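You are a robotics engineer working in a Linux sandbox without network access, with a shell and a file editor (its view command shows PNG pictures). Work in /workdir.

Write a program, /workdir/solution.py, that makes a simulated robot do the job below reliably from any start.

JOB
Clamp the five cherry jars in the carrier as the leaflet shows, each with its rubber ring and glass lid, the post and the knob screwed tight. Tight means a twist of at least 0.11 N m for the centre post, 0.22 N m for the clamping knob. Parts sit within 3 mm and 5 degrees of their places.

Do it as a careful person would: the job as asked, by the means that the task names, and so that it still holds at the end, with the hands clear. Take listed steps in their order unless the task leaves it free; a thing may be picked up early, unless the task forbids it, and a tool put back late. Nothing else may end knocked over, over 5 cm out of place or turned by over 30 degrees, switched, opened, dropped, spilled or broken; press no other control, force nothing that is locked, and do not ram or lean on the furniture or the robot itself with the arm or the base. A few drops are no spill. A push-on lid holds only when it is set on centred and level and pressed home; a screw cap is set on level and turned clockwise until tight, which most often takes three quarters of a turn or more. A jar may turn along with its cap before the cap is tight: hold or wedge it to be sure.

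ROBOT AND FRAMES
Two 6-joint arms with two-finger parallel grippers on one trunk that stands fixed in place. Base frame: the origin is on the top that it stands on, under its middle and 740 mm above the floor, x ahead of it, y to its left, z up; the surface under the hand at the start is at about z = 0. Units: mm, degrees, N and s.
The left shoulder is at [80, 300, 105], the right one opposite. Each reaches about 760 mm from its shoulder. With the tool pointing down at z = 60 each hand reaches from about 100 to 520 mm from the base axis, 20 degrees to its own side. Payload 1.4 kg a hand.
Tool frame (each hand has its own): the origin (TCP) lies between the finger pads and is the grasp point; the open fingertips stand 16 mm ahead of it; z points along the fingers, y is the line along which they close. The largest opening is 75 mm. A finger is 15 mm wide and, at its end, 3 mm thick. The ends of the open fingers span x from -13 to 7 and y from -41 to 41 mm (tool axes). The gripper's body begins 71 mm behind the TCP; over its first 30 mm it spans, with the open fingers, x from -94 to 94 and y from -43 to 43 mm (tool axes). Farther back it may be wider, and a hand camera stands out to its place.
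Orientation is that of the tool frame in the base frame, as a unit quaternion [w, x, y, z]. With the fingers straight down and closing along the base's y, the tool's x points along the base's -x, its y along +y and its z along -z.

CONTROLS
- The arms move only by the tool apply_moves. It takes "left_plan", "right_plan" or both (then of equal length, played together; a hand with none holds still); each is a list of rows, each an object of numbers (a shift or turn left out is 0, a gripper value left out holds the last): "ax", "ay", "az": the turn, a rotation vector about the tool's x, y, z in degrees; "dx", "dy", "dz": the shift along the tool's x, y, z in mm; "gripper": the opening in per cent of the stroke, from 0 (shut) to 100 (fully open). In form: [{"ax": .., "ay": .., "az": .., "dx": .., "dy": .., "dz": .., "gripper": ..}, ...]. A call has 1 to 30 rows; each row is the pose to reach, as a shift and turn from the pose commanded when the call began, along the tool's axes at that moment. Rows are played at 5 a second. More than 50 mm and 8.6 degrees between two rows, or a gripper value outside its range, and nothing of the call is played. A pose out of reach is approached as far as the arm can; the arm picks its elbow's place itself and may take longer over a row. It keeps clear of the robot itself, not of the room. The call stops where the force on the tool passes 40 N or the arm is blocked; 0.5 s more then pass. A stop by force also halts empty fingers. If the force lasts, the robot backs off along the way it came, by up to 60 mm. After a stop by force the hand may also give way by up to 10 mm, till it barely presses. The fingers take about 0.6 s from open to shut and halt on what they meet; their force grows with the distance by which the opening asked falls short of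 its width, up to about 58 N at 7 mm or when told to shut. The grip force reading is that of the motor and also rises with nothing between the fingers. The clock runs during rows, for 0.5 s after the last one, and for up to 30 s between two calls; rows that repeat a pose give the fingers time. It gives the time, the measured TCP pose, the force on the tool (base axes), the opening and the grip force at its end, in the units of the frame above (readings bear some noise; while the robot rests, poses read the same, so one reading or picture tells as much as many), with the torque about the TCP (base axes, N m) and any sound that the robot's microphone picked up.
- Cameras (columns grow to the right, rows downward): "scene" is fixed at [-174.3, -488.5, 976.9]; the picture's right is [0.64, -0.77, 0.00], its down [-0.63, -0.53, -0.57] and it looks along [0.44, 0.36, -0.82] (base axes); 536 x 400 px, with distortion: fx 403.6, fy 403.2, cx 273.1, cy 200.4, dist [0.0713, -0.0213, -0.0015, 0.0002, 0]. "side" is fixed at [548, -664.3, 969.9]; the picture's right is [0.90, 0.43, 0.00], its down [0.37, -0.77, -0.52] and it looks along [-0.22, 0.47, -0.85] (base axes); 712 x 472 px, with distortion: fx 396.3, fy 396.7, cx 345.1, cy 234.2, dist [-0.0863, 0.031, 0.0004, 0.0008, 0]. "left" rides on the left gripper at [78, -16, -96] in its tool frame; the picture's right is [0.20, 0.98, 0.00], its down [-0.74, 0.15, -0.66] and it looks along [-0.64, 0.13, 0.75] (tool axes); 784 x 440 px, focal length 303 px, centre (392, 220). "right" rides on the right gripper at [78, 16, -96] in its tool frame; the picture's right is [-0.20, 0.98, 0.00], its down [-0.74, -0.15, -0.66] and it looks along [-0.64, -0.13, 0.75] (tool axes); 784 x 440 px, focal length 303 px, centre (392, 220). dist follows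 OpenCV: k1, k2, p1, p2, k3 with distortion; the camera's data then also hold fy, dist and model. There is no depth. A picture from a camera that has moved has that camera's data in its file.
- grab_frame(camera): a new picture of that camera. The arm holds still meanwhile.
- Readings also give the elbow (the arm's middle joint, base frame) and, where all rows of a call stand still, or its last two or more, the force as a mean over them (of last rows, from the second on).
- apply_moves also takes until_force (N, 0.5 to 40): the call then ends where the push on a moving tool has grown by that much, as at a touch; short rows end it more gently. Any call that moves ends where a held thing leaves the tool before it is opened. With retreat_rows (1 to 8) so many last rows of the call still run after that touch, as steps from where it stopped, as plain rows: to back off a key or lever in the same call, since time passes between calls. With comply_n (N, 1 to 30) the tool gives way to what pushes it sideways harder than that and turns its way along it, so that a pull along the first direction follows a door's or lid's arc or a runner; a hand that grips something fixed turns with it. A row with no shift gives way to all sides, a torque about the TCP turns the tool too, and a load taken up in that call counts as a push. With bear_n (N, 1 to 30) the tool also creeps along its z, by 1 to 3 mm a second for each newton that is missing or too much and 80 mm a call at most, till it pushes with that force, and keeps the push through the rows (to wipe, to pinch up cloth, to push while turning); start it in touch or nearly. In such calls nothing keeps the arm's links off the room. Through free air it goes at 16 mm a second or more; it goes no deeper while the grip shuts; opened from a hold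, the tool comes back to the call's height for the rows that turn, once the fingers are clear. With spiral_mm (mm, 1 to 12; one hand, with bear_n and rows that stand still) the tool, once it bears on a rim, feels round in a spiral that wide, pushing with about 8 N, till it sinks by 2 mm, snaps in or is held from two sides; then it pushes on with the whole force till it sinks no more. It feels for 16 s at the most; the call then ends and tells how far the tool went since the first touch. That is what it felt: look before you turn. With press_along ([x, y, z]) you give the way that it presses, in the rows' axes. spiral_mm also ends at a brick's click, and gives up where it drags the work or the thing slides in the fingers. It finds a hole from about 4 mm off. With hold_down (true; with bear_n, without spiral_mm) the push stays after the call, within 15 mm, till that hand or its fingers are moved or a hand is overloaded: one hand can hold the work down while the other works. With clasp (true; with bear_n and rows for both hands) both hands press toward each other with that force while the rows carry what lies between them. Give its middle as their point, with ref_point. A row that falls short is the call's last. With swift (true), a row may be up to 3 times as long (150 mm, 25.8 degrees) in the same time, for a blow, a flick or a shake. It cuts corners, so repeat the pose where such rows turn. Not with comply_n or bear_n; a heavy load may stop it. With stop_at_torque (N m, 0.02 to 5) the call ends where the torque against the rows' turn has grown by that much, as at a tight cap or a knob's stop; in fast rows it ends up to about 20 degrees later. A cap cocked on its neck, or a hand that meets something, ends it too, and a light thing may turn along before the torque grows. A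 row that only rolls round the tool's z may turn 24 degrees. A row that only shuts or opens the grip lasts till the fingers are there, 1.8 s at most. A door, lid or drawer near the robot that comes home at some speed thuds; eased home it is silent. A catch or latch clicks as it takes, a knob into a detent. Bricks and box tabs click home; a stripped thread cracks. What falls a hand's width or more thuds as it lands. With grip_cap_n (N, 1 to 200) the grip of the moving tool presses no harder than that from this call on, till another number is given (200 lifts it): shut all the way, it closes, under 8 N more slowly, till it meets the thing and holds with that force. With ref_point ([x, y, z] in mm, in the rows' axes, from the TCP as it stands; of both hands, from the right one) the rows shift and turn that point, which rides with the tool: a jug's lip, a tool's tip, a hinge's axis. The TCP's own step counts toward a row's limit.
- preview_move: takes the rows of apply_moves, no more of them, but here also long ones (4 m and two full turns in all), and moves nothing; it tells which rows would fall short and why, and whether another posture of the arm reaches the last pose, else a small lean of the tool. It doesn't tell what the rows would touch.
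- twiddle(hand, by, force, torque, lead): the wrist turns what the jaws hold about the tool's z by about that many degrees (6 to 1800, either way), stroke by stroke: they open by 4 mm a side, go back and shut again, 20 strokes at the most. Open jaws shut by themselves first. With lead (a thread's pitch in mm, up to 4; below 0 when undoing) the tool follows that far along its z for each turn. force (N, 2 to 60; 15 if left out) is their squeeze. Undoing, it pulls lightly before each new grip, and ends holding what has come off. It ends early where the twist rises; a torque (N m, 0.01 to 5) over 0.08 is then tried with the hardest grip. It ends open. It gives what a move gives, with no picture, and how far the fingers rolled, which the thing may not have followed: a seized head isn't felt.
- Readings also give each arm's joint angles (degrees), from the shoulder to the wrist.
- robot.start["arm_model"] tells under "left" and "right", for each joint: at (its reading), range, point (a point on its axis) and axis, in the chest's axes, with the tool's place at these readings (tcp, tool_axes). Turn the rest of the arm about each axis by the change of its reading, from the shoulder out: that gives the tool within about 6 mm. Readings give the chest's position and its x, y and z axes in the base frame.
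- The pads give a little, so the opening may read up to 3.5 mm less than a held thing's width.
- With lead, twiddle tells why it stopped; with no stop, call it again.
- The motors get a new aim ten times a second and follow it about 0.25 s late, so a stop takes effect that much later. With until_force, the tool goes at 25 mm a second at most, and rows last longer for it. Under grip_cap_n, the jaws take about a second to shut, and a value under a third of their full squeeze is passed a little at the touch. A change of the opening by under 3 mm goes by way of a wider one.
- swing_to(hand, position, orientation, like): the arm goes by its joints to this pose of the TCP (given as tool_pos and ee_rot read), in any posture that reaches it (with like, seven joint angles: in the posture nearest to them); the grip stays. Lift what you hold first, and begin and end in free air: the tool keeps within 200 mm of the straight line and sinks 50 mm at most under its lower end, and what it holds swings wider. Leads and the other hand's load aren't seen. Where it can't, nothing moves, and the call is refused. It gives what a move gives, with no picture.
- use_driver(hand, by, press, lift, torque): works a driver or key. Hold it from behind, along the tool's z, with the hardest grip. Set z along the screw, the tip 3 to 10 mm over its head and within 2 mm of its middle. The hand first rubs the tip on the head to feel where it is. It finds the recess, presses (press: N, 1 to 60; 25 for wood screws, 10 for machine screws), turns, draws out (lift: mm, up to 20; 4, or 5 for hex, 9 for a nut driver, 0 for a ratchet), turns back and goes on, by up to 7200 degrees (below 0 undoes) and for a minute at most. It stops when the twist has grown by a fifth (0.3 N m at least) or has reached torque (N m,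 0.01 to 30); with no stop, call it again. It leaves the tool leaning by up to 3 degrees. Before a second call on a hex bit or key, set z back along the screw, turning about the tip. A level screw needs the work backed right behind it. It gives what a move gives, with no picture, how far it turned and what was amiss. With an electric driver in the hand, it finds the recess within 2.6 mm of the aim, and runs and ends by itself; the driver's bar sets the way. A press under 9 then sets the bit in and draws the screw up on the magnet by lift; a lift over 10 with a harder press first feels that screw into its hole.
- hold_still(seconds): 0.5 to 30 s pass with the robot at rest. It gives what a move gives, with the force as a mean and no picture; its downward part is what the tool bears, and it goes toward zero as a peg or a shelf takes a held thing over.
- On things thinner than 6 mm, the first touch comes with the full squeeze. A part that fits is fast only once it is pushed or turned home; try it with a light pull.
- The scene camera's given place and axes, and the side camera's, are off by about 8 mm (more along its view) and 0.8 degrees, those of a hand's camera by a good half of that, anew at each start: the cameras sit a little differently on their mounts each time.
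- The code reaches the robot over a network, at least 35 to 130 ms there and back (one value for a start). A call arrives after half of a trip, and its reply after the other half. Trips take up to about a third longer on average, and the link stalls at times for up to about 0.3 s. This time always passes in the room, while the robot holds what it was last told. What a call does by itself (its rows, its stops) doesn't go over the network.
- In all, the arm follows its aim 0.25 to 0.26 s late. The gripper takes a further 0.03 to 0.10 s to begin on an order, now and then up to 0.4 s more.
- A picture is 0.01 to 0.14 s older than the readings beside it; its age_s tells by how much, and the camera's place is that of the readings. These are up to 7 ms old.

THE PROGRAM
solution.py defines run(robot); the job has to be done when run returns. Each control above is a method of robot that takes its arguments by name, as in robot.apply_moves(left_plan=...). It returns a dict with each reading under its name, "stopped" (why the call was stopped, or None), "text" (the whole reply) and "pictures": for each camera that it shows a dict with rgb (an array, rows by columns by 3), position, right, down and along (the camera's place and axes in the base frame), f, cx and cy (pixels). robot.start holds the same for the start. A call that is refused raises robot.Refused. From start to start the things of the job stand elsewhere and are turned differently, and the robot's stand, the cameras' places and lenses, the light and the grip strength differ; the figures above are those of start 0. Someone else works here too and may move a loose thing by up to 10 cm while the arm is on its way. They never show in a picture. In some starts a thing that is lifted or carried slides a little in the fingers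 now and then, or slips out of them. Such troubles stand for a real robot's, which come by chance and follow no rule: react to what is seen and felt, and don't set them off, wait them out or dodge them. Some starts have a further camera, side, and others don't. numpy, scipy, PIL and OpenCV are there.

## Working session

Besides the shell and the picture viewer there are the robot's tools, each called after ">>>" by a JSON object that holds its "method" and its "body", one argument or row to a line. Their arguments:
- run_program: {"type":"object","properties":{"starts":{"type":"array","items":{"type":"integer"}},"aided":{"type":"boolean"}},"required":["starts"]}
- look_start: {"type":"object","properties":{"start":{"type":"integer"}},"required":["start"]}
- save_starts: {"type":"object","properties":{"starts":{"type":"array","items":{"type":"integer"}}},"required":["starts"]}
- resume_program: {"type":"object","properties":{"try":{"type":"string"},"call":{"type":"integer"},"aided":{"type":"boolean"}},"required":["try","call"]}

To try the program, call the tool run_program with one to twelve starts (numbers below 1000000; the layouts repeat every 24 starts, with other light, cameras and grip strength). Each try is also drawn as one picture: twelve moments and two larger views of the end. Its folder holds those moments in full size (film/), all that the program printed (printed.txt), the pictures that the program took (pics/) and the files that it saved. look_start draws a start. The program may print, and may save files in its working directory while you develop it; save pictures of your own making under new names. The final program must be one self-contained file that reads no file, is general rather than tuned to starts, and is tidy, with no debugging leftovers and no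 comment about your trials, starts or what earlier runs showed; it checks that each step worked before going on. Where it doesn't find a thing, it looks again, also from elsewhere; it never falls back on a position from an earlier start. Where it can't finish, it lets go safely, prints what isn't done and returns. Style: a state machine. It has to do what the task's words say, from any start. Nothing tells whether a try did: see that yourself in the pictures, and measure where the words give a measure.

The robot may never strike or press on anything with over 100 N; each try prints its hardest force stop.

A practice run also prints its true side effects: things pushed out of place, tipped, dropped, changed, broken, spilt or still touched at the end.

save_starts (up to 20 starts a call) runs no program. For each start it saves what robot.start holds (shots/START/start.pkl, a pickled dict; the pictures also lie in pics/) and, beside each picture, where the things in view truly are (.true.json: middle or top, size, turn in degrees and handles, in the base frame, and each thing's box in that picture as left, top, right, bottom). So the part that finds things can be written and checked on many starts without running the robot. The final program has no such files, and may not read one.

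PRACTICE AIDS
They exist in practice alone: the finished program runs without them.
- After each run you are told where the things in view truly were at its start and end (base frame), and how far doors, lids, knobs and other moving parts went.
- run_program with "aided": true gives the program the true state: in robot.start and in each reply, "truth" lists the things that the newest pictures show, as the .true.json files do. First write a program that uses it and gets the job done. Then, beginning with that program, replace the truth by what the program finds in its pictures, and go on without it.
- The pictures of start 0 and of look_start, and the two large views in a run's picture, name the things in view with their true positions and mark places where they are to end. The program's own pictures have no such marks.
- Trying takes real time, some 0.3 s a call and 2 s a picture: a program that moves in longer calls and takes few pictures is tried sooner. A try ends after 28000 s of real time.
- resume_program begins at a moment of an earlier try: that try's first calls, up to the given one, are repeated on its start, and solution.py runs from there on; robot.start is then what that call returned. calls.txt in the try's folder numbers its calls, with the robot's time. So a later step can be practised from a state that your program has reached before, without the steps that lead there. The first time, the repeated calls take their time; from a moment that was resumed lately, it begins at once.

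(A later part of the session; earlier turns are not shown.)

>>> {"method": "run_program", "body": {
  "starts": [222,224,225,226,227,228,229,230,231,232,233,241],
  "aided": true
}}

```text
start 222: the program ran to its end; ended at 1432 s after 804 calls; force stops 0; side effects: none; picture: runs/033_start222/film.png
truly, at the start (base frame, mm): jar carrier middle [256.0, 272.0, 11.0], turned 2.0 degrees; cherry jar middle [107.0, 650.0, 38.0], turned -138.0 degrees; rubber ring middle [475.0, 655.0, 18.0], turned -180.0 degrees; glass lid middle [120.0, -76.0, 7.0], turned -31.0 degrees; cherry jar middle [154.0, 433.0, 38.0], turned -113.0 degrees; rubber ring middle [475.0, 575.0, 18.0], turned -180.0 degrees; glass lid middle [330.0, -124.0, 7.0], turned -175.0 degrees; cherry jar middle [308.0, 442.0, 38.0], turned -53.0 degrees; rubber ring middle [475.0, 495.0, 18.0], turned -180.0 degrees; glass lid middle [191.0, -189.0, 7.0], turned 44.0 degrees; cherry jar middle [570.0, 583.0, 38.0], turned -117.0 degrees; rubber ring middle [475.0, 415.0, 18.0], turned -180.0 degrees; glass lid middle [158.0, 96.0, 7.0], turned 134.0 degrees; cherry jar middle [397.0, 565.0, 38.0], turned 85.0 degrees; rubber ring middle [475.0, 335.0, 18.0], turned -180.0 degrees; glass lid middle [332.0, -35.0, 7.0], turned -74.0 degrees
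truly, at the end (base frame, mm): jar carrier middle [256.0, 272.0, 11.0], turned 2.0 degrees; cherry jar middle [192.0, 289.0, 45.0], turned -33.0 degrees; rubber ring middle [324.0, 297.0, 75.0], turned 20.0 degrees; glass lid middle [219.0, 217.0, 83.0], turned -162.0 degrees; cherry jar middle [295.0, 221.0, 46.0], turned 161.0 degrees; rubber ring middle [298.0, 217.0, 75.0], turned -52.0 degrees; glass lid middle [295.0, 221.0, 83.0], turned -162.0 degrees; cherry jar middle [218.0, 218.0, 45.0], turned -48.0 degrees; rubber ring middle [253.0, 342.0, 75.0], turned 88.0 degrees; glass lid middle [319.0, 296.0, 83.0], turned 143.0 degrees; cherry jar middle [318.0, 295.0, 46.0], turned 81.0 degrees; rubber ring middle [216.0, 214.0, 75.0], turned -125.0 degrees; glass lid middle [193.0, 290.0, 83.0], turned -149.0 degrees; cherry jar middle [253.0, 337.0, 46.0], turned 19.0 degrees; rubber ring middle [188.0, 291.0, 75.0], turned 161.0 degrees; glass lid middle [253.0, 338.0, 83.0], turned -39.0 degrees

start 224: the program ran to its end; ended at 1379 s after 747 calls; force stops 0; side effects: none; picture: runs/033_start224/film.png
truly, at the start (base frame, mm): jar carrier middle [325.0, 150.0, 11.0], turned -90.0 degrees; cherry jar middle [218.0, 325.0, 38.0], turned 9.0 degrees; rubber ring middle [502.0, 555.0, 18.0], turned 176.0 degrees; glass lid middle [333.0, -41.0, 7.0], turned 14.0 degrees; cherry jar middle [362.0, 688.0, 38.0], turned -85.0 degrees; rubber ring middle [496.0, 475.0, 18.0], turned 176.0 degrees; glass lid middle [117.0, -128.0, 7.0], turned -131.0 degrees; cherry jar middle [289.0, 476.0, 38.0], turned 15.0 degrees; rubber ring middle [490.0, 395.0, 18.0], turned 176.0 degrees; glass lid middle [170.0, -254.0, 7.0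], turned 100.0 degrees; cherry jar middle [316.0, 369.0, 38.0], turned 154.0 degrees; rubber ring middle [484.0, 315.0, 18.0], turned 176.0 degrees; glass lid middle [149.0, 30.0, 7.0], turned 161.0 degrees; cherry jar middle [616.0, 467.0, 38.0], turned -72.0 degrees; rubber ring middle [478.0, 236.0, 18.0], turned 176.0 degrees; glass lid middle [350.0, -240.0, 7.0], turned 48.0 degrees
truly, at the end (base frame, mm): jar carrier middle [325.0, 150.0, 11.0], turned -90.0 degrees; cherry jar middle [346.0, 211.0, 46.0], turned 37.0 degrees; rubber ring middle [346.0, 81.0, 75.0], turned -72.0 degrees; glass lid middle [391.0, 150.0, 83.0], turned 64.0 degrees; cherry jar middle [345.0, 86.0, 46.0], turned -143.0 degrees; rubber ring middle [396.0, 150.0, 75.0], turned 2.0 degrees; glass lid middle [346.0, 212.0, 83.0], turned -74.0 degrees; cherry jar middle [271.0, 189.0, 45.0], turned -35.0 degrees; rubber ring middle [347.0, 216.0, 75.0], turned 72.0 degrees; glass lid middle [272.0, 112.0, 83.0], turned -58.0 degrees; cherry jar middle [391.0, 150.0, 46.0], turned 162.0 degrees; rubber ring middle [268.0, 108.0, 75.0], turned -145.0 degrees; glass lid middle [270.0, 189.0, 83.0], turned -178.0 degrees; cherry jar middle [272.0, 111.0, 45.0], turned -51.0 degrees; rubber ring middle [268.0, 192.0, 75.0], turned 144.0 degrees; glass lid middle [346.0, 86.0, 83.0], turned 83.0 degrees

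start 225: the program ran to its end; ended at 1378 s after 728 calls; force stops 0; side effects: none; picture: runs/033_start225/film.png
truly, at the start (base frame, mm): jar carrier middle [325.0, 50.0, 11.0], turned -90.0 degrees; cherry jar middle [126.0, 168.0, 38.0], turned -33.0 degrees; rubber ring middle [467.0, 485.0, 18.0], turned -175.0 degrees; glass lid middle [288.0, -297.0, 7.0], turned 110.0 degrees; cherry jar middle [145.0, 6.0, 38.0], turned -73.0 degrees; rubber ring middle [474.0, 406.0, 18.0], turned -175.0 degrees; glass lid middle [240.0, -129.0, 7.0], turned -31.0 degrees; cherry jar middle [299.0, 470.0, 38.0], turned 126.0 degrees; rubber ring middle [480.0, 326.0, 18.0], turned -175.0 degrees; glass lid middle [255.0, -416.0, 7.0], turned -123.0 degrees; cherry jar middle [239.0, 221.0, 38.0], turned 130.0 degrees; rubber ring middle [487.0, 246.0, 18.0], turned -175.0 degrees; glass lid middle [363.0, -190.0, 7.0], turned -112.0 degrees; cherry jar middle [385.0, 255.0, 38.0], turned -19.0 degrees; rubber ring middle [493.0, 166.0, 18.0], turned -175.0 degrees; glass lid middle [530.0, -406.0, 7.0], turned 82.0 degrees
truly, at the end (base frame, mm): jar carrier middle [325.0, 50.0, 11.0], turned -90.0 degrees; cherry jar middle [272.0, 12.0, 45.0], turned -141.0 degrees; rubber ring middle [268.0, 8.0, 75.0], turned -144.0 degrees; glass lid middle [345.0, 112.0, 83.0], turned 117.0 degrees; cherry jar middle [390.0, 49.0, 46.0], turned -51.0 degrees; rubber ring middle [268.0, 92.0, 75.0], turned 145.0 degrees; glass lid middle [345.0, -13.0, 83.0], turned -45.0 degrees; cherry jar middle [271.0, 90.0, 46.0], turned -169.0 degrees; rubber ring middle [346.0, 116.0, 75.0], turned 73.0 degrees; glass lid middle [390.0, 49.0, 83.0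], turned 14.0 degrees; cherry jar middle [345.0, 112.0, 46.0], turned -173.0 degrees; rubber ring middle [347.0, -19.0, 75.0], turned -73.0 degrees; glass lid middle [271.0, 90.0, 83.0], turned 147.0 degrees; cherry jar middle [345.0, -13.0, 45.0], turned -105.0 degrees; rubber ring middle [395.0, 48.0, 75.0], turned 0.0 degrees; glass lid middle [272.0, 11.0, 83.0], turned 97.0 degrees

start 226: the program ran to its end; ended at 1604 s after 829 calls; force stops 0; side effects: none; picture: runs/033_start226/film.png
truly, at the start (base frame, mm): jar carrier middle [325.0, -150.0, 11.0], turned -90.0 degrees; cherry jar middle [166.0, -85.0, 38.0], turned 92.0 degrees; rubber ring middle [520.0, 251.0, 18.0], turned 174.0 degrees; glass lid middle [153.0, -189.0, 7.0], turned 145.0 degrees; cherry jar middle [125.0, 167.0, 38.0], turned 42.0 degrees; rubber ring middle [511.0, 171.0, 18.0], turned 174.0 degrees; glass lid middle [149.0, -411.0, 7.0], turned -137.0 degrees; cherry jar middle [292.0, 347.0, 38.0], turned -152.0 degrees; rubber ring middle [503.0, 92.0, 18.0], turned 174.0 degrees; glass lid middle [363.0, -348.0, 7.0], turned 109.0 degrees; cherry jar middle [148.0, 15.0, 38.0], turned 169.0 degrees; rubber ring middle [494.0, 12.0, 18.0], turned 174.0 degrees; glass lid middle [262.0, -605.0, 7.0], turned 160.0 degrees; cherry jar middle [255.0, 206.0, 38.0], turned -61.0 degrees; rubber ring middle [486.0, -67.0, 18.0], turned 174.0 degrees; glass lid middle [348.0, -441.0, 7.0], turned -155.0 degrees
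truly, at the end (base frame, mm): jar carrier middle [325.0, -150.0, 11.0], turned -90.0 degrees; cherry jar middle [271.0, -188.0, 45.0], turned 48.0 degrees; rubber ring middle [267.0, -106.0, 75.0], turned 143.0 degrees; glass lid middle [272.0, -110.0, 83.0], turned -76.0 degrees; cherry jar middle [271.0, -110.0, 46.0], turned -100.0 degrees; rubber ring middle [397.0, -149.0, 75.0], turned 0.0 degrees; glass lid middle [346.0, -86.0, 83.0], turned -58.0 degrees; cherry jar middle [345.0, -213.0, 45.0], turned 85.0 degrees; rubber ring middle [347.0, -82.0, 75.0], turned 73.0 degrees; glass lid middle [344.0, -213.0, 83.0], turned 66.0 degrees; cherry jar middle [391.0, -150.0, 46.0], turned 155.0 degrees; rubber ring middle [347.0, -218.0, 75.0], turned -72.0 degrees; glass lid middle [391.0, -149.0, 83.0], turned 124.0 degrees; cherry jar middle [346.0, -87.0, 46.0], turned -95.0 degrees; rubber ring middle [268.0, -191.0, 75.0], turned -144.0 degrees; glass lid middle [272.0, -187.0, 83.0], turned -5.0 degrees
Trouble in the step 'carry': stopped in row 18 (left hand): the held thing left the tool; the commanded pose is now the measured one

start 227: the program ran to its end; ended at 1482 s after 764 calls; force stops 0; side effects: none; picture: runs/033_start227/film.png
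truly, at the start (base frame, mm): jar carrier middle [267.0, 32.0, 11.0], turned -88.0 degrees; cherry jar middle [160.0, -133.0, 38.0], turned -61.0 degrees; rubber ring middle [428.0, 394.0, 18.0], turned 179.0 degrees; glass lid middle [273.0, -152.0, 7.0], turned 53.0 degrees; cherry jar middle [87.0, 163.0, 38.0], turned -38.0 degrees; rubber ring middle [427.0, 314.0, 18.0], turned 179.0 degrees; glass lid middle [366.0, -230.0, 7.0], turned 16.0 degrees; cherry jar middle [305.0, 303.0, 38.0], turned -46.0 degrees; rubber ring middle [426.0, 234.0, 18.0], turned 179.0 degrees; glass lid middle [370.0, -494.0, 7.0], turned -178.0 degrees; cherry jar middle [337.0, 498.0, 38.0], turned -64.0 degrees; rubber ring middle [425.0, 154.0, 18.0], turned 179.0 degrees; glass lid middle [182.0, -466.0, 7.0], turned -130.0 degrees; cherry jar middle [211.0, 239.0, 38.0], turned -150.0 degrees; rubber ring middle [423.0, 74.0, 18.0], turned 179.0 degrees; glass lid middle [44.0, -159.0, 7.0], turned -147.0 degrees
truly, at the end (base frame, mm): jar carrier middle [267.0, 32.0, 11.0], turned -88.0 degrees; cherry jar middle [285.0, 94.0, 46.0], turned -3.0 degrees; rubber ring middle [286.0, 98.0, 75.0], turned 73.0 degrees; glass lid middle [286.0, 95.0, 83.0], turned -59.0 degrees; cherry jar middle [216.0, -8.0, 45.0], turned -132.0 degrees; rubber ring middle [209.0, 69.0, 75.0], turned 146.0 degrees; glass lid middle [332.0, 32.0, 83.0], turned 39.0 degrees; cherry jar middle [333.0, 33.0, 46.0], turned -51.0 degrees; rubber ring middle [292.0, -35.0, 75.0], turned -70.0 degrees; glass lid middle [213.0, 68.0, 83.0], turned 119.0 degrees; cherry jar middle [290.0, -31.0, 46.0], turned 174.0 degrees; rubber ring middle [212.0, -12.0, 75.0], turned -143.0 degrees;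 glass lid middle [289.0, -31.0, 83.0], turned 45.0 degrees; cherry jar middle [212.0, 68.0, 45.0], turned 32.0 degrees; rubber ring middle [338.0, 32.0, 75.0], turned 1.0 degrees; glass lid middle [217.0, -8.0, 83.0], turned 178.0 degrees

start 228: the program ran to its end; ended at 1331 s after 720 calls; force stops 0; side effects: none; picture: runs/033_start228/film.png
truly, at the start (base frame, mm): jar carrier middle [207.0, -68.0, 11.0], turned -100.0 degrees; cherry jar middle [223.0, 125.0, 38.0], turned -12.0 degrees; rubber ring middle [474.0, 394.0, 18.0], turned -178.0 degrees; glass lid middle [353.0, -452.0, 7.0], turned 7.0 degrees; cherry jar middle [381.0, 205.0, 38.0], turned 37.0 degrees; rubber ring middle [478.0, 314.0, 18.0], turned -178.0 degrees; glass lid middle [253.0, -368.0, 7.0], turned 60.0 degrees; cherry jar middle [260.0, 368.0, 38.0], turned -125.0 degrees; rubber ring middle [481.0, 234.0, 18.0], turned -178.0 degrees; glass lid middle [175.0, -518.0, 7.0], turned -150.0 degrees; cherry jar middle [281.0, 240.0, 38.0], turned 56.0 degrees; rubber ring middle [484.0, 154.0, 18.0], turned -178.0 degrees; glass lid middle [492.0, -69.0, 7.0], turned 63.0 degrees; cherry jar middle [358.0, 399.0, 38.0], turned -174.0 degrees; rubber ring middle [487.0, 74.0, 18.0], turned -178.0 degrees; glass lid middle [337.0, -545.0, 7.0], turned 34.0 degrees
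truly, at the end (base frame, mm): jar carrier middle [207.0, -68.0, 11.0], turned -100.0 degrees; cherry jar middle [239.0, -11.0, 46.0], turned 158.0 degrees; rubber ring middle [217.0, -138.0, 75.0], turned -81.0 degrees; glass lid middle [272.0, -80.0, 83.0], turned -61.0 degrees; cherry jar middle [216.0, -133.0, 45.0], turned -46.0 degrees; rubber ring middle [144.0, -99.0, 75.0], turned -156.0 degrees; glass lid middle [216.0, -134.0, 83.0], turned 49.0 degrees; cherry jar middle [162.0, -21.0, 46.0], turned 37.0 degrees; rubber ring middle [276.0, -82.0, 75.0], turned -10.0 degrees; glass lid middle [150.0, -98.0, 83.0], turned 164.0 degrees; cherry jar middle [149.0, -97.0, 45.0], turned -23.0 degrees; rubber ring middle [157.0, -18.0, 75.0], turned 134.0 degrees; glass lid middle [162.0, -22.0, 83.0], turned 60.0 degrees; cherry jar middle [272.0, -80.0, 46.0], turned 118.0 degrees; rubber ring middle [241.0, -7.0, 75.0], turned 63.0 degrees; glass lid middle [238.0, -11.0, 83.0], turned 147.0 degrees

start 229: the program ran to its end; ended at 1553 s after 818 calls; force stops 0; side effects: none; picture: runs/033_start229/film.png
truly, at the start (base frame, mm): jar carrier middle [258.0, -276.0, 11.0], turned -96.0 degrees; cherry jar middle [278.0, 11.0, 38.0], turned 148.0 degrees; rubber ring middle [413.0, 145.0, 18.0], turned -179.0 degrees; glass lid middle [194.0, -471.0, 7.0], turned -114.0 degrees; cherry jar middle [112.0, -102.0, 38.0], turned 98.0 degrees; rubber ring middle [415.0, 65.0, 18.0], turned -179.0 degrees; glass lid middle [304.0, -558.0, 7.0], turned -85.0 degrees; cherry jar middle [174.0, 12.0, 38.0], turned 105.0 degrees; rubber ring middle [417.0, -15.0, 18.0], turned -179.0 degrees; glass lid middle [142.0, -726.0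, 7.0], turned 69.0 degrees; cherry jar middle [267.0, 191.0, 38.0], turned -89.0 degrees; rubber ring middle [419.0, -95.0, 18.0], turned -179.0 degrees; glass lid middle [2.0, -478.0, 7.0], turned 90.0 degrees; cherry jar middle [532.0, 13.0, 38.0], turned 141.0 degrees; rubber ring middle [421.0, -175.0, 18.0], turned -179.0 degrees; glass lid middle [244.0, -656.0, 7.0], turned 179.0 degrees
truly, at the end (base frame, mm): jar carrier middle [256.0, -276.0, 11.0], turned -96.0 degrees; cherry jar middle [322.0, -283.0, 46.0], turned 142.0 degrees; rubber ring middle [327.0, -284.0, 75.0], turned -7.0 degrees; glass lid middle [198.0, -308.0, 83.0], turned -63.0 degrees; cherry jar middle [198.0, -308.0, 45.0], turned 71.0 degrees; rubber ring middle [285.0, -212.0, 75.0], turned 66.0 degrees; glass lid middle [208.0, -232.0, 83.0], turned 176.0 degrees; cherry jar middle [207.0, -232.0, 46.0], turned 16.0 degrees; rubber ring middle [271.0, -344.0, 75.0], turned -78.0 degrees; glass lid middle [283.0, -216.0, 83.0], turned -45.0 degrees; cherry jar middle [270.0, -339.0, 45.0], turned -177.0 degrees; rubber ring middle [203.0, -230.0, 75.0], turned 137.0 degrees; glass lid middle [270.0, -339.0, 83.0], turned 163.0 degrees; cherry jar middle [283.0, -217.0, 46.0], turned -153.0 degrees; rubber ring middle [194.0, -310.0, 75.0], turned -151.0 degrees; glass lid middle [322.0, -283.0, 83.0], turned 144.0 degrees

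start 230: the program ran to its end; ended at 1631 s after 886 calls; force stops 0; side effects: none; picture: runs/033_start230/film.png
truly, at the start (base frame, mm): jar carrier middle [277.0, -303.0, 11.0], turned 178.0 degrees; cherry jar middle [199.0, -44.0, 38.0], turned 74.0 degrees; rubber ring middle [466.0, 102.0, 18.0], turned -175.0 degrees; glass lid middle [29.0, -661.0, 7.0], turned 43.0 degrees; cherry jar middle [368.0, 36.0, 38.0], turned -130.0 degrees; rubber ring middle [473.0, 22.0, 18.0], turned -175.0 degrees; glass lid middle [318.0, -738.0, 7.0], turned -165.0 degrees; cherry jar middle [618.0, -33.0, 38.0], turned -90.0 degrees; rubber ring middle [480.0, -57.0, 18.0], turned -175.0 degrees; glass lid middle [288.0, -620.0, 7.0], turned 88.0 degrees; cherry jar middle [294.0, -81.0, 38.0], turned -96.0 degrees; rubber ring middle [487.0, -137.0, 18.0], turned -175.0 degrees; glass lid middle [419.0, -475.0, 7.0], turned -156.0 degrees; cherry jar middle [225.0, 73.0, 38.0], turned -41.0 degrees; rubber ring middle [494.0, -217.0, 18.0], turned -175.0 degrees; glass lid middle [92.0, -478.0, 7.0], turned 109.0 degrees
truly, at the end (base frame, mm): jar carrier middle [276.0, -304.0, 11.0], turned 178.0 degrees; cherry jar middle [213.0, -321.0, 45.0], turned 157.0 degrees; rubber ring middle [344.0, -328.0, 75.0], turned -20.0 degrees; glass lid middle [214.0, -322.0, 83.0], turned 158.0 degrees; cherry jar middle [240.0, -251.0, 46.0], turned -85.0 degrees; rubber ring middle [320.0, -249.0, 75.0], turned 53.0 degrees; glass lid middle [274.0, -369.0, 83.0], turned 23.0 degrees; cherry jar middle [316.0, -253.0, 46.0], turned -119.0 degrees; rubber ring middle [275.0, -374.0, 75.0], turned -92.0 degrees; glass lid middle [316.0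, -253.0, 83.0], turned -142.0 degrees; cherry jar middle [339.0, -327.0, 46.0], turned -98.0 degrees; rubber ring middle [237.0, -246.0, 75.0], turned 123.0 degrees; glass lid middle [239.0, -250.0, 83.0], turned 90.0 degrees; cherry jar middle [274.0, -370.0, 45.0], turned 54.0 degrees; rubber ring middle [209.0, -322.0, 75.0], turned -165.0 degrees; glass lid middle [338.0, -326.0, 83.0], turned -178.0 degrees
Trouble in the step 'grasp': a pose is out of reach
Trouble in the step 'carry': stopped in row 16 (right hand): the held thing left the tool; the commanded pose is now the measured one
Trouble in the step 'carry': stopped in row 9 (right hand): the held thing left the tool; the commanded pose is now the measured one
Trouble in the step 'carry': stopped in row 10 (right hand): the held thing left the tool; the commanded pose is now the measured one

start 231: the program ran to its end; ended at 1458 s after 781 calls; force stops 0; side effects: none; picture: runs/033_start231/film.png
truly, at the start (base frame, mm): jar carrier middle [325.0, -50.0, 11.0], turned -90.0 degrees; cherry jar middle [114.0, 160.0, 38.0], turned 62.0 degrees; rubber ring middle [518.0, 287.0, 18.0], turned 177.0 degrees; glass lid middle [163.0, -258.0, 7.0], turned 86.0 degrees; cherry jar middle [242.0, 384.0, 38.0], turned -60.0 degrees; rubber ring middle [515.0, 207.0, 18.0], turned 177.0 degrees; glass lid middle [188.0, -374.0, 7.0], turned -83.0 degrees; cherry jar middle [289.0, 183.0, 38.0], turned -24.0 degrees; rubber ring middle [511.0, 127.0, 18.0], turned 177.0 degrees; glass lid middle [319.0, -387.0, 7.0], turned 14.0 degrees; cherry jar middle [361.0, 346.0, 38.0], turned -85.0 degrees; rubber ring middle [507.0, 48.0, 18.0], turned 177.0 degrees; glass lid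 middle [499.0, -173.0, 7.0], turned 160.0 degrees; cherry jar middle [151.0, -27.0, 38.0], turned -86.0 degrees; rubber ring middle [504.0, -32.0, 18.0], turned 177.0 degrees; glass lid middle [168.0, -117.0, 7.0], turned -90.0 degrees
truly, at the end (base frame, mm): jar carrier middle [325.0, -50.0, 11.0], turned -90.0 degrees; cherry jar middle [344.0, -112.0, 46.0], turned 154.0 degrees; rubber ring middle [268.0, -8.0, 75.0], turned 144.0 degrees; glass lid middle [344.0, -111.0, 83.0], turned 28.0 degrees; cherry jar middle [391.0, -50.0, 46.0], turned -147.0 degrees; rubber ring middle [269.0, -92.0, 75.0], turned -144.0 degrees; glass lid middle [273.0, -12.0, 83.0], turned 133.0 degrees; cherry jar middle [345.0, 12.0, 46.0], turned -23.0 degrees; rubber ring middle [348.0, 17.0, 75.0], turned 72.0 degrees; glass lid middle [273.0, -89.0, 83.0], turned 14.0 degrees; cherry jar middle [273.0, -11.0, 45.0], turned -162.0 degrees; rubber ring middle [396.0, -50.0, 75.0], turned 1.0 degrees; glass lid middle [392.0, -50.0, 83.0], turned 153.0 degrees; cherry jar middle [272.0, -90.0, 45.0], turned 7.0 degrees; rubber ring middle [346.0, -116.0, 75.0], turned -73.0 degrees; glass lid middle [345.0, 12.0, 83.0], turned -177.0 degrees
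Trouble in the step 'grasp': the hand does not get to the ring

start 232: the program ran to its end; ended at 1388 s after 729 calls; force stops 0; side effects: none; picture: runs/033_start232/film.png
truly, at the start (base frame, mm): jar carrier middle [325.0, 50.0, 11.0], turned -90.0 degrees; cherry jar middle [295.0, 272.0, 38.0], turned 144.0 degrees; rubber ring middle [495.0, 407.0, 18.0], turned -180.0 degrees; glass lid middle [146.0, -86.0, 7.0], turned 108.0 degrees; cherry jar middle [364.0, 524.0, 38.0], turned -117.0 degrees; rubber ring middle [495.0, 327.0, 18.0], turned -180.0 degrees; glass lid middle [143.0, 94.0, 7.0], turned 68.0 degrees; cherry jar middle [354.0, 379.0, 38.0], turned -175.0 degrees; rubber ring middle [495.0, 247.0, 18.0], turned -180.0 degrees; glass lid middle [227.0, -307.0, 7.0], turned 16.0 degrees; cherry jar middle [261.0, 434.0, 38.0], turned -106.0 degrees; rubber ring middle [495.0, 167.0, 18.0], turned -180.0 degrees; glass lid middle [149.0, -195.0, 7.0], turned -26.0 degrees; cherry jar middle [178.0, 350.0, 38.0], turned 91.0 degrees; rubber ring middle [496.0, 87.0, 18.0], turned -180.0 degrees; glass lid middle [275.0, -408.0, 7.0], turned 5.0 degrees
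truly, at the end (base frame, mm): jar carrier middle [325.0, 50.0, 11.0], turned -90.0 degrees; cherry jar middle [270.0, 89.0, 46.0], turned 59.0 degrees; rubber ring middle [268.0, 6.0, 75.0], turned -144.0 degrees; glass lid middle [346.0, -13.0, 83.0], turned 159.0 degrees; cherry jar middle [392.0, 50.0, 46.0], turned -2.0 degrees; rubber ring middle [266.0, 91.0, 75.0], turned 144.0 degrees; glass lid middle [393.0, 50.0, 83.0], turned 162.0 degrees; cherry jar middle [345.0, -13.0, 45.0], turned 113.0 degrees; rubber ring middle [348.0, 116.0, 75.0], turned 71.0 degrees; glass lid middle [271.0, 90.0, 83.0], turned -113.0 degrees; cherry jar middle [271.0, 10.0, 45.0], turned 68.0 degrees; rubber ring middle [347.0, -17.0, 75.0], turned -72.0 degrees; glass lid middle [271.0, 9.0, 83.0], turned 104.0 degrees; cherry jar middle [346.0, 111.0, 46.0], turned 98.0 degrees; rubber ring middle [397.0, 49.0, 75.0], turned 0.0 degrees; glass lid middle [347.0, 111.0, 83.0], turned -175.0 degrees

start 233: the program ran to its end; ended at 1772 s after 915 calls; force stops 1, the hardest at 41 N; side effects: none; picture: runs/033_start233/film.png
truly, at the start (base frame, mm): jar carrier middle [325.0, 50.0, 11.0], turned -90.0 degrees; cherry jar middle [187.0, 238.0, 38.0], turned 96.0 degrees; rubber ring middle [480.0, 460.0, 18.0], turned -179.0 degrees; glass lid middle [269.0, -161.0, 7.0], turned -89.0 degrees; cherry jar middle [258.0, 512.0, 38.0], turned -149.0 degrees; rubber ring middle [481.0, 380.0, 18.0], turned -179.0 degrees; glass lid middle [129.0, 88.0, 7.0], turned 175.0 degrees; cherry jar middle [607.0, 477.0, 38.0], turned -156.0 degrees; rubber ring middle [482.0, 300.0, 18.0], turned -179.0 degrees; glass lid middle [69.0, -134.0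, 7.0], turned 83.0 degrees; cherry jar middle [338.0, 266.0, 38.0], turned -6.0 degrees; rubber ring middle [483.0, 220.0, 18.0], turned -179.0 degrees; glass lid middle [497.0, 21.0, 7.0], turned -143.0 degrees; cherry jar middle [274.0, 373.0, 38.0], turned 54.0 degrees; rubber ring middle [484.0, 140.0, 18.0], turned -179.0 degrees; glass lid middle [358.0, -382.0, 7.0], turned 36.0 degrees
truly, at the end (base frame, mm): jar carrier middle [325.0, 50.0, 11.0], turned -90.0 degrees; cherry jar middle [271.0, 89.0, 46.0], turned -69.0 degrees; rubber ring middle [348.0, -18.0, 75.0], turned -71.0 degrees; glass lid middle [272.0, 89.0, 83.0], turned 149.0 degrees; cherry jar middle [392.0, 49.0, 46.0], turned 118.0 degrees; rubber ring middle [268.0, 91.0, 75.0], turned 144.0 degrees; glass lid middle [393.0, 49.0, 83.0], turned -44.0 degrees; cherry jar middle [272.0, 11.0, 45.0], turned -104.0 degrees; rubber ring middle [347.0, 116.0, 75.0], turned 72.0 degrees; glass lid middle [345.0, 113.0, 83.0], turned 84.0 degrees; cherry jar middle [346.0, -14.0, 45.0], turned -97.0 degrees; rubber ring middle [268.0, 7.0, 75.0], turned -144.0 degrees; glass lid middle [272.0, 12.0, 83.0], turned 131.0 degrees; cherry jar middle [345.0, 112.0, 46.0], turned 83.0 degrees; rubber ring middle [397.0, 47.0, 75.0], turned 0.0 degrees; glass lid middle [346.0, -13.0, 83.0], turned 137.0 degrees
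Trouble in the step 'seat': stopped in row 4 (left hand): the force on the tool passed its limit at 41 N (the readings are from after the stop); the commanded pose is now the measured one
Trouble in the step 'seat': the jar does not go on
Trouble in the step 'carry': stopped in row 8 (left hand): the held thing left the tool; the commanded pose is now the measured one

start 241: the program ran to its end; ended at 1521 s after 818 calls; force stops 0; side effects: none; picture: runs/033_start241/film.png
truly, at the start (base frame, mm): jar carrier middle [242.0, 159.0, 11.0], turned -173.0 degrees; cherry jar middle [434.0, 137.0, 38.0], turned -24.0 degrees; rubber ring middle [441.0, 554.0, 18.0], turned -178.0 degrees; glass lid middle [185.0, -259.0, 7.0], turned -24.0 degrees; cherry jar middle [238.0, 385.0, 38.0], turned -111.0 degrees; rubber ring middle [443.0, 474.0, 18.0], turned -178.0 degrees; glass lid middle [292.0, -133.0, 7.0], turned -115.0 degrees; cherry jar middle [481.0, 652.0, 38.0], turned -170.0 degrees; rubber ring middle [446.0, 394.0, 18.0], turned -178.0 degrees; glass lid middle [294.0, -243.0, 7.0], turned 37.0 degrees; cherry jar middle [326.0, 568.0, 38.0], turned 26.0 degrees; rubber ring middle [448.0, 314.0, 18.0], turned -178.0 degrees; glass lid middle [293.0, -32.0, 7.0], turned -5.0 degrees; cherry jar middle [131.0, 442.0, 38.0], turned -169.0 degrees; rubber ring middle [450.0, 234.0, 18.0], turned -178.0 degrees; glass lid middle [194.0, -111.0, 7.0], turned 76.0 degrees
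truly, at the end (base frame, mm): jar carrier middle [242.0, 159.0, 11.0], turned -173.0 degrees; cherry jar middle [182.0, 130.0, 45.0], turned -84.0 degrees; rubber ring middle [252.0, 87.0, 75.0], turned -83.0 degrees; glass lid middle [275.0, 216.0, 83.0], turned 95.0 degrees; cherry jar middle [197.0, 207.0, 45.0], turned -6.0 degrees; rubber ring middle [311.0, 145.0, 75.0], turned -11.0 degrees; glass lid middle [306.0, 146.0, 83.0], turned -104.0 degrees; cherry jar middle [251.0, 93.0, 46.0], turned -69.0 degrees; rubber ring middle [278.0, 220.0, 75.0], turned 61.0 degrees; glass lid middle [250.0, 93.0, 83.0], turned 34.0 degrees; cherry jar middle [274.0, 216.0, 46.0], turned -64.0 degrees; rubber ring middle [179.0, 128.0, 75.0], turned -154.0 degrees; glass lid middle [182.0, 129.0, 83.0], turned -174.0 degrees; cherry jar middle [306.0, 147.0, 46.0], turned -136.0 degrees; rubber ring middle [194.0, 210.0, 75.0], turned 134.0 degrees; glass lid middle [197.0, 207.0, 83.0], turned -158.0 degrees
```

```bash
cd /workdir && ls && ls runs | tail -15 && grep -n TROUBLE runs/033_start233/trace.txt | head -20; grep -n TROUBLE runs/033_start230/trace.txt | head -20
```

```text
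dev
pics
runs
shots
solution.py
src
start0
tmp
trace.txt
032_start219
032_start220
032_start223
033_start222
033_start224
033_start225
033_start226
033_start227
033_start228
033_start229
033_start230
033_start231
033_start232
033_start233
033_start241
140:TROUBLE stopped in row 4 (left hand): the force on the tool passed its limit at 41 N (the readings are from after the stop); the commanded pose is now the measured one
187:TROUBLE the jar does not go on
614:TROUBLE stopped in row 8 (left hand): the held thing left the tool; the commanded pose is now the measured one
11:TROUBLE a pose is out of reach
510:TROUBLE stopped in row 16 (right hand): the held thing left the tool; the commanded pose is now the measured one
690:TROUBLE stopped in row 9 (right hand): the held thing left the tool; the commanded pose is now the measured one
789:TROUBLE stopped in row 10 (right hand): the held thing left the tool; the commanded pose is now the measured one
```

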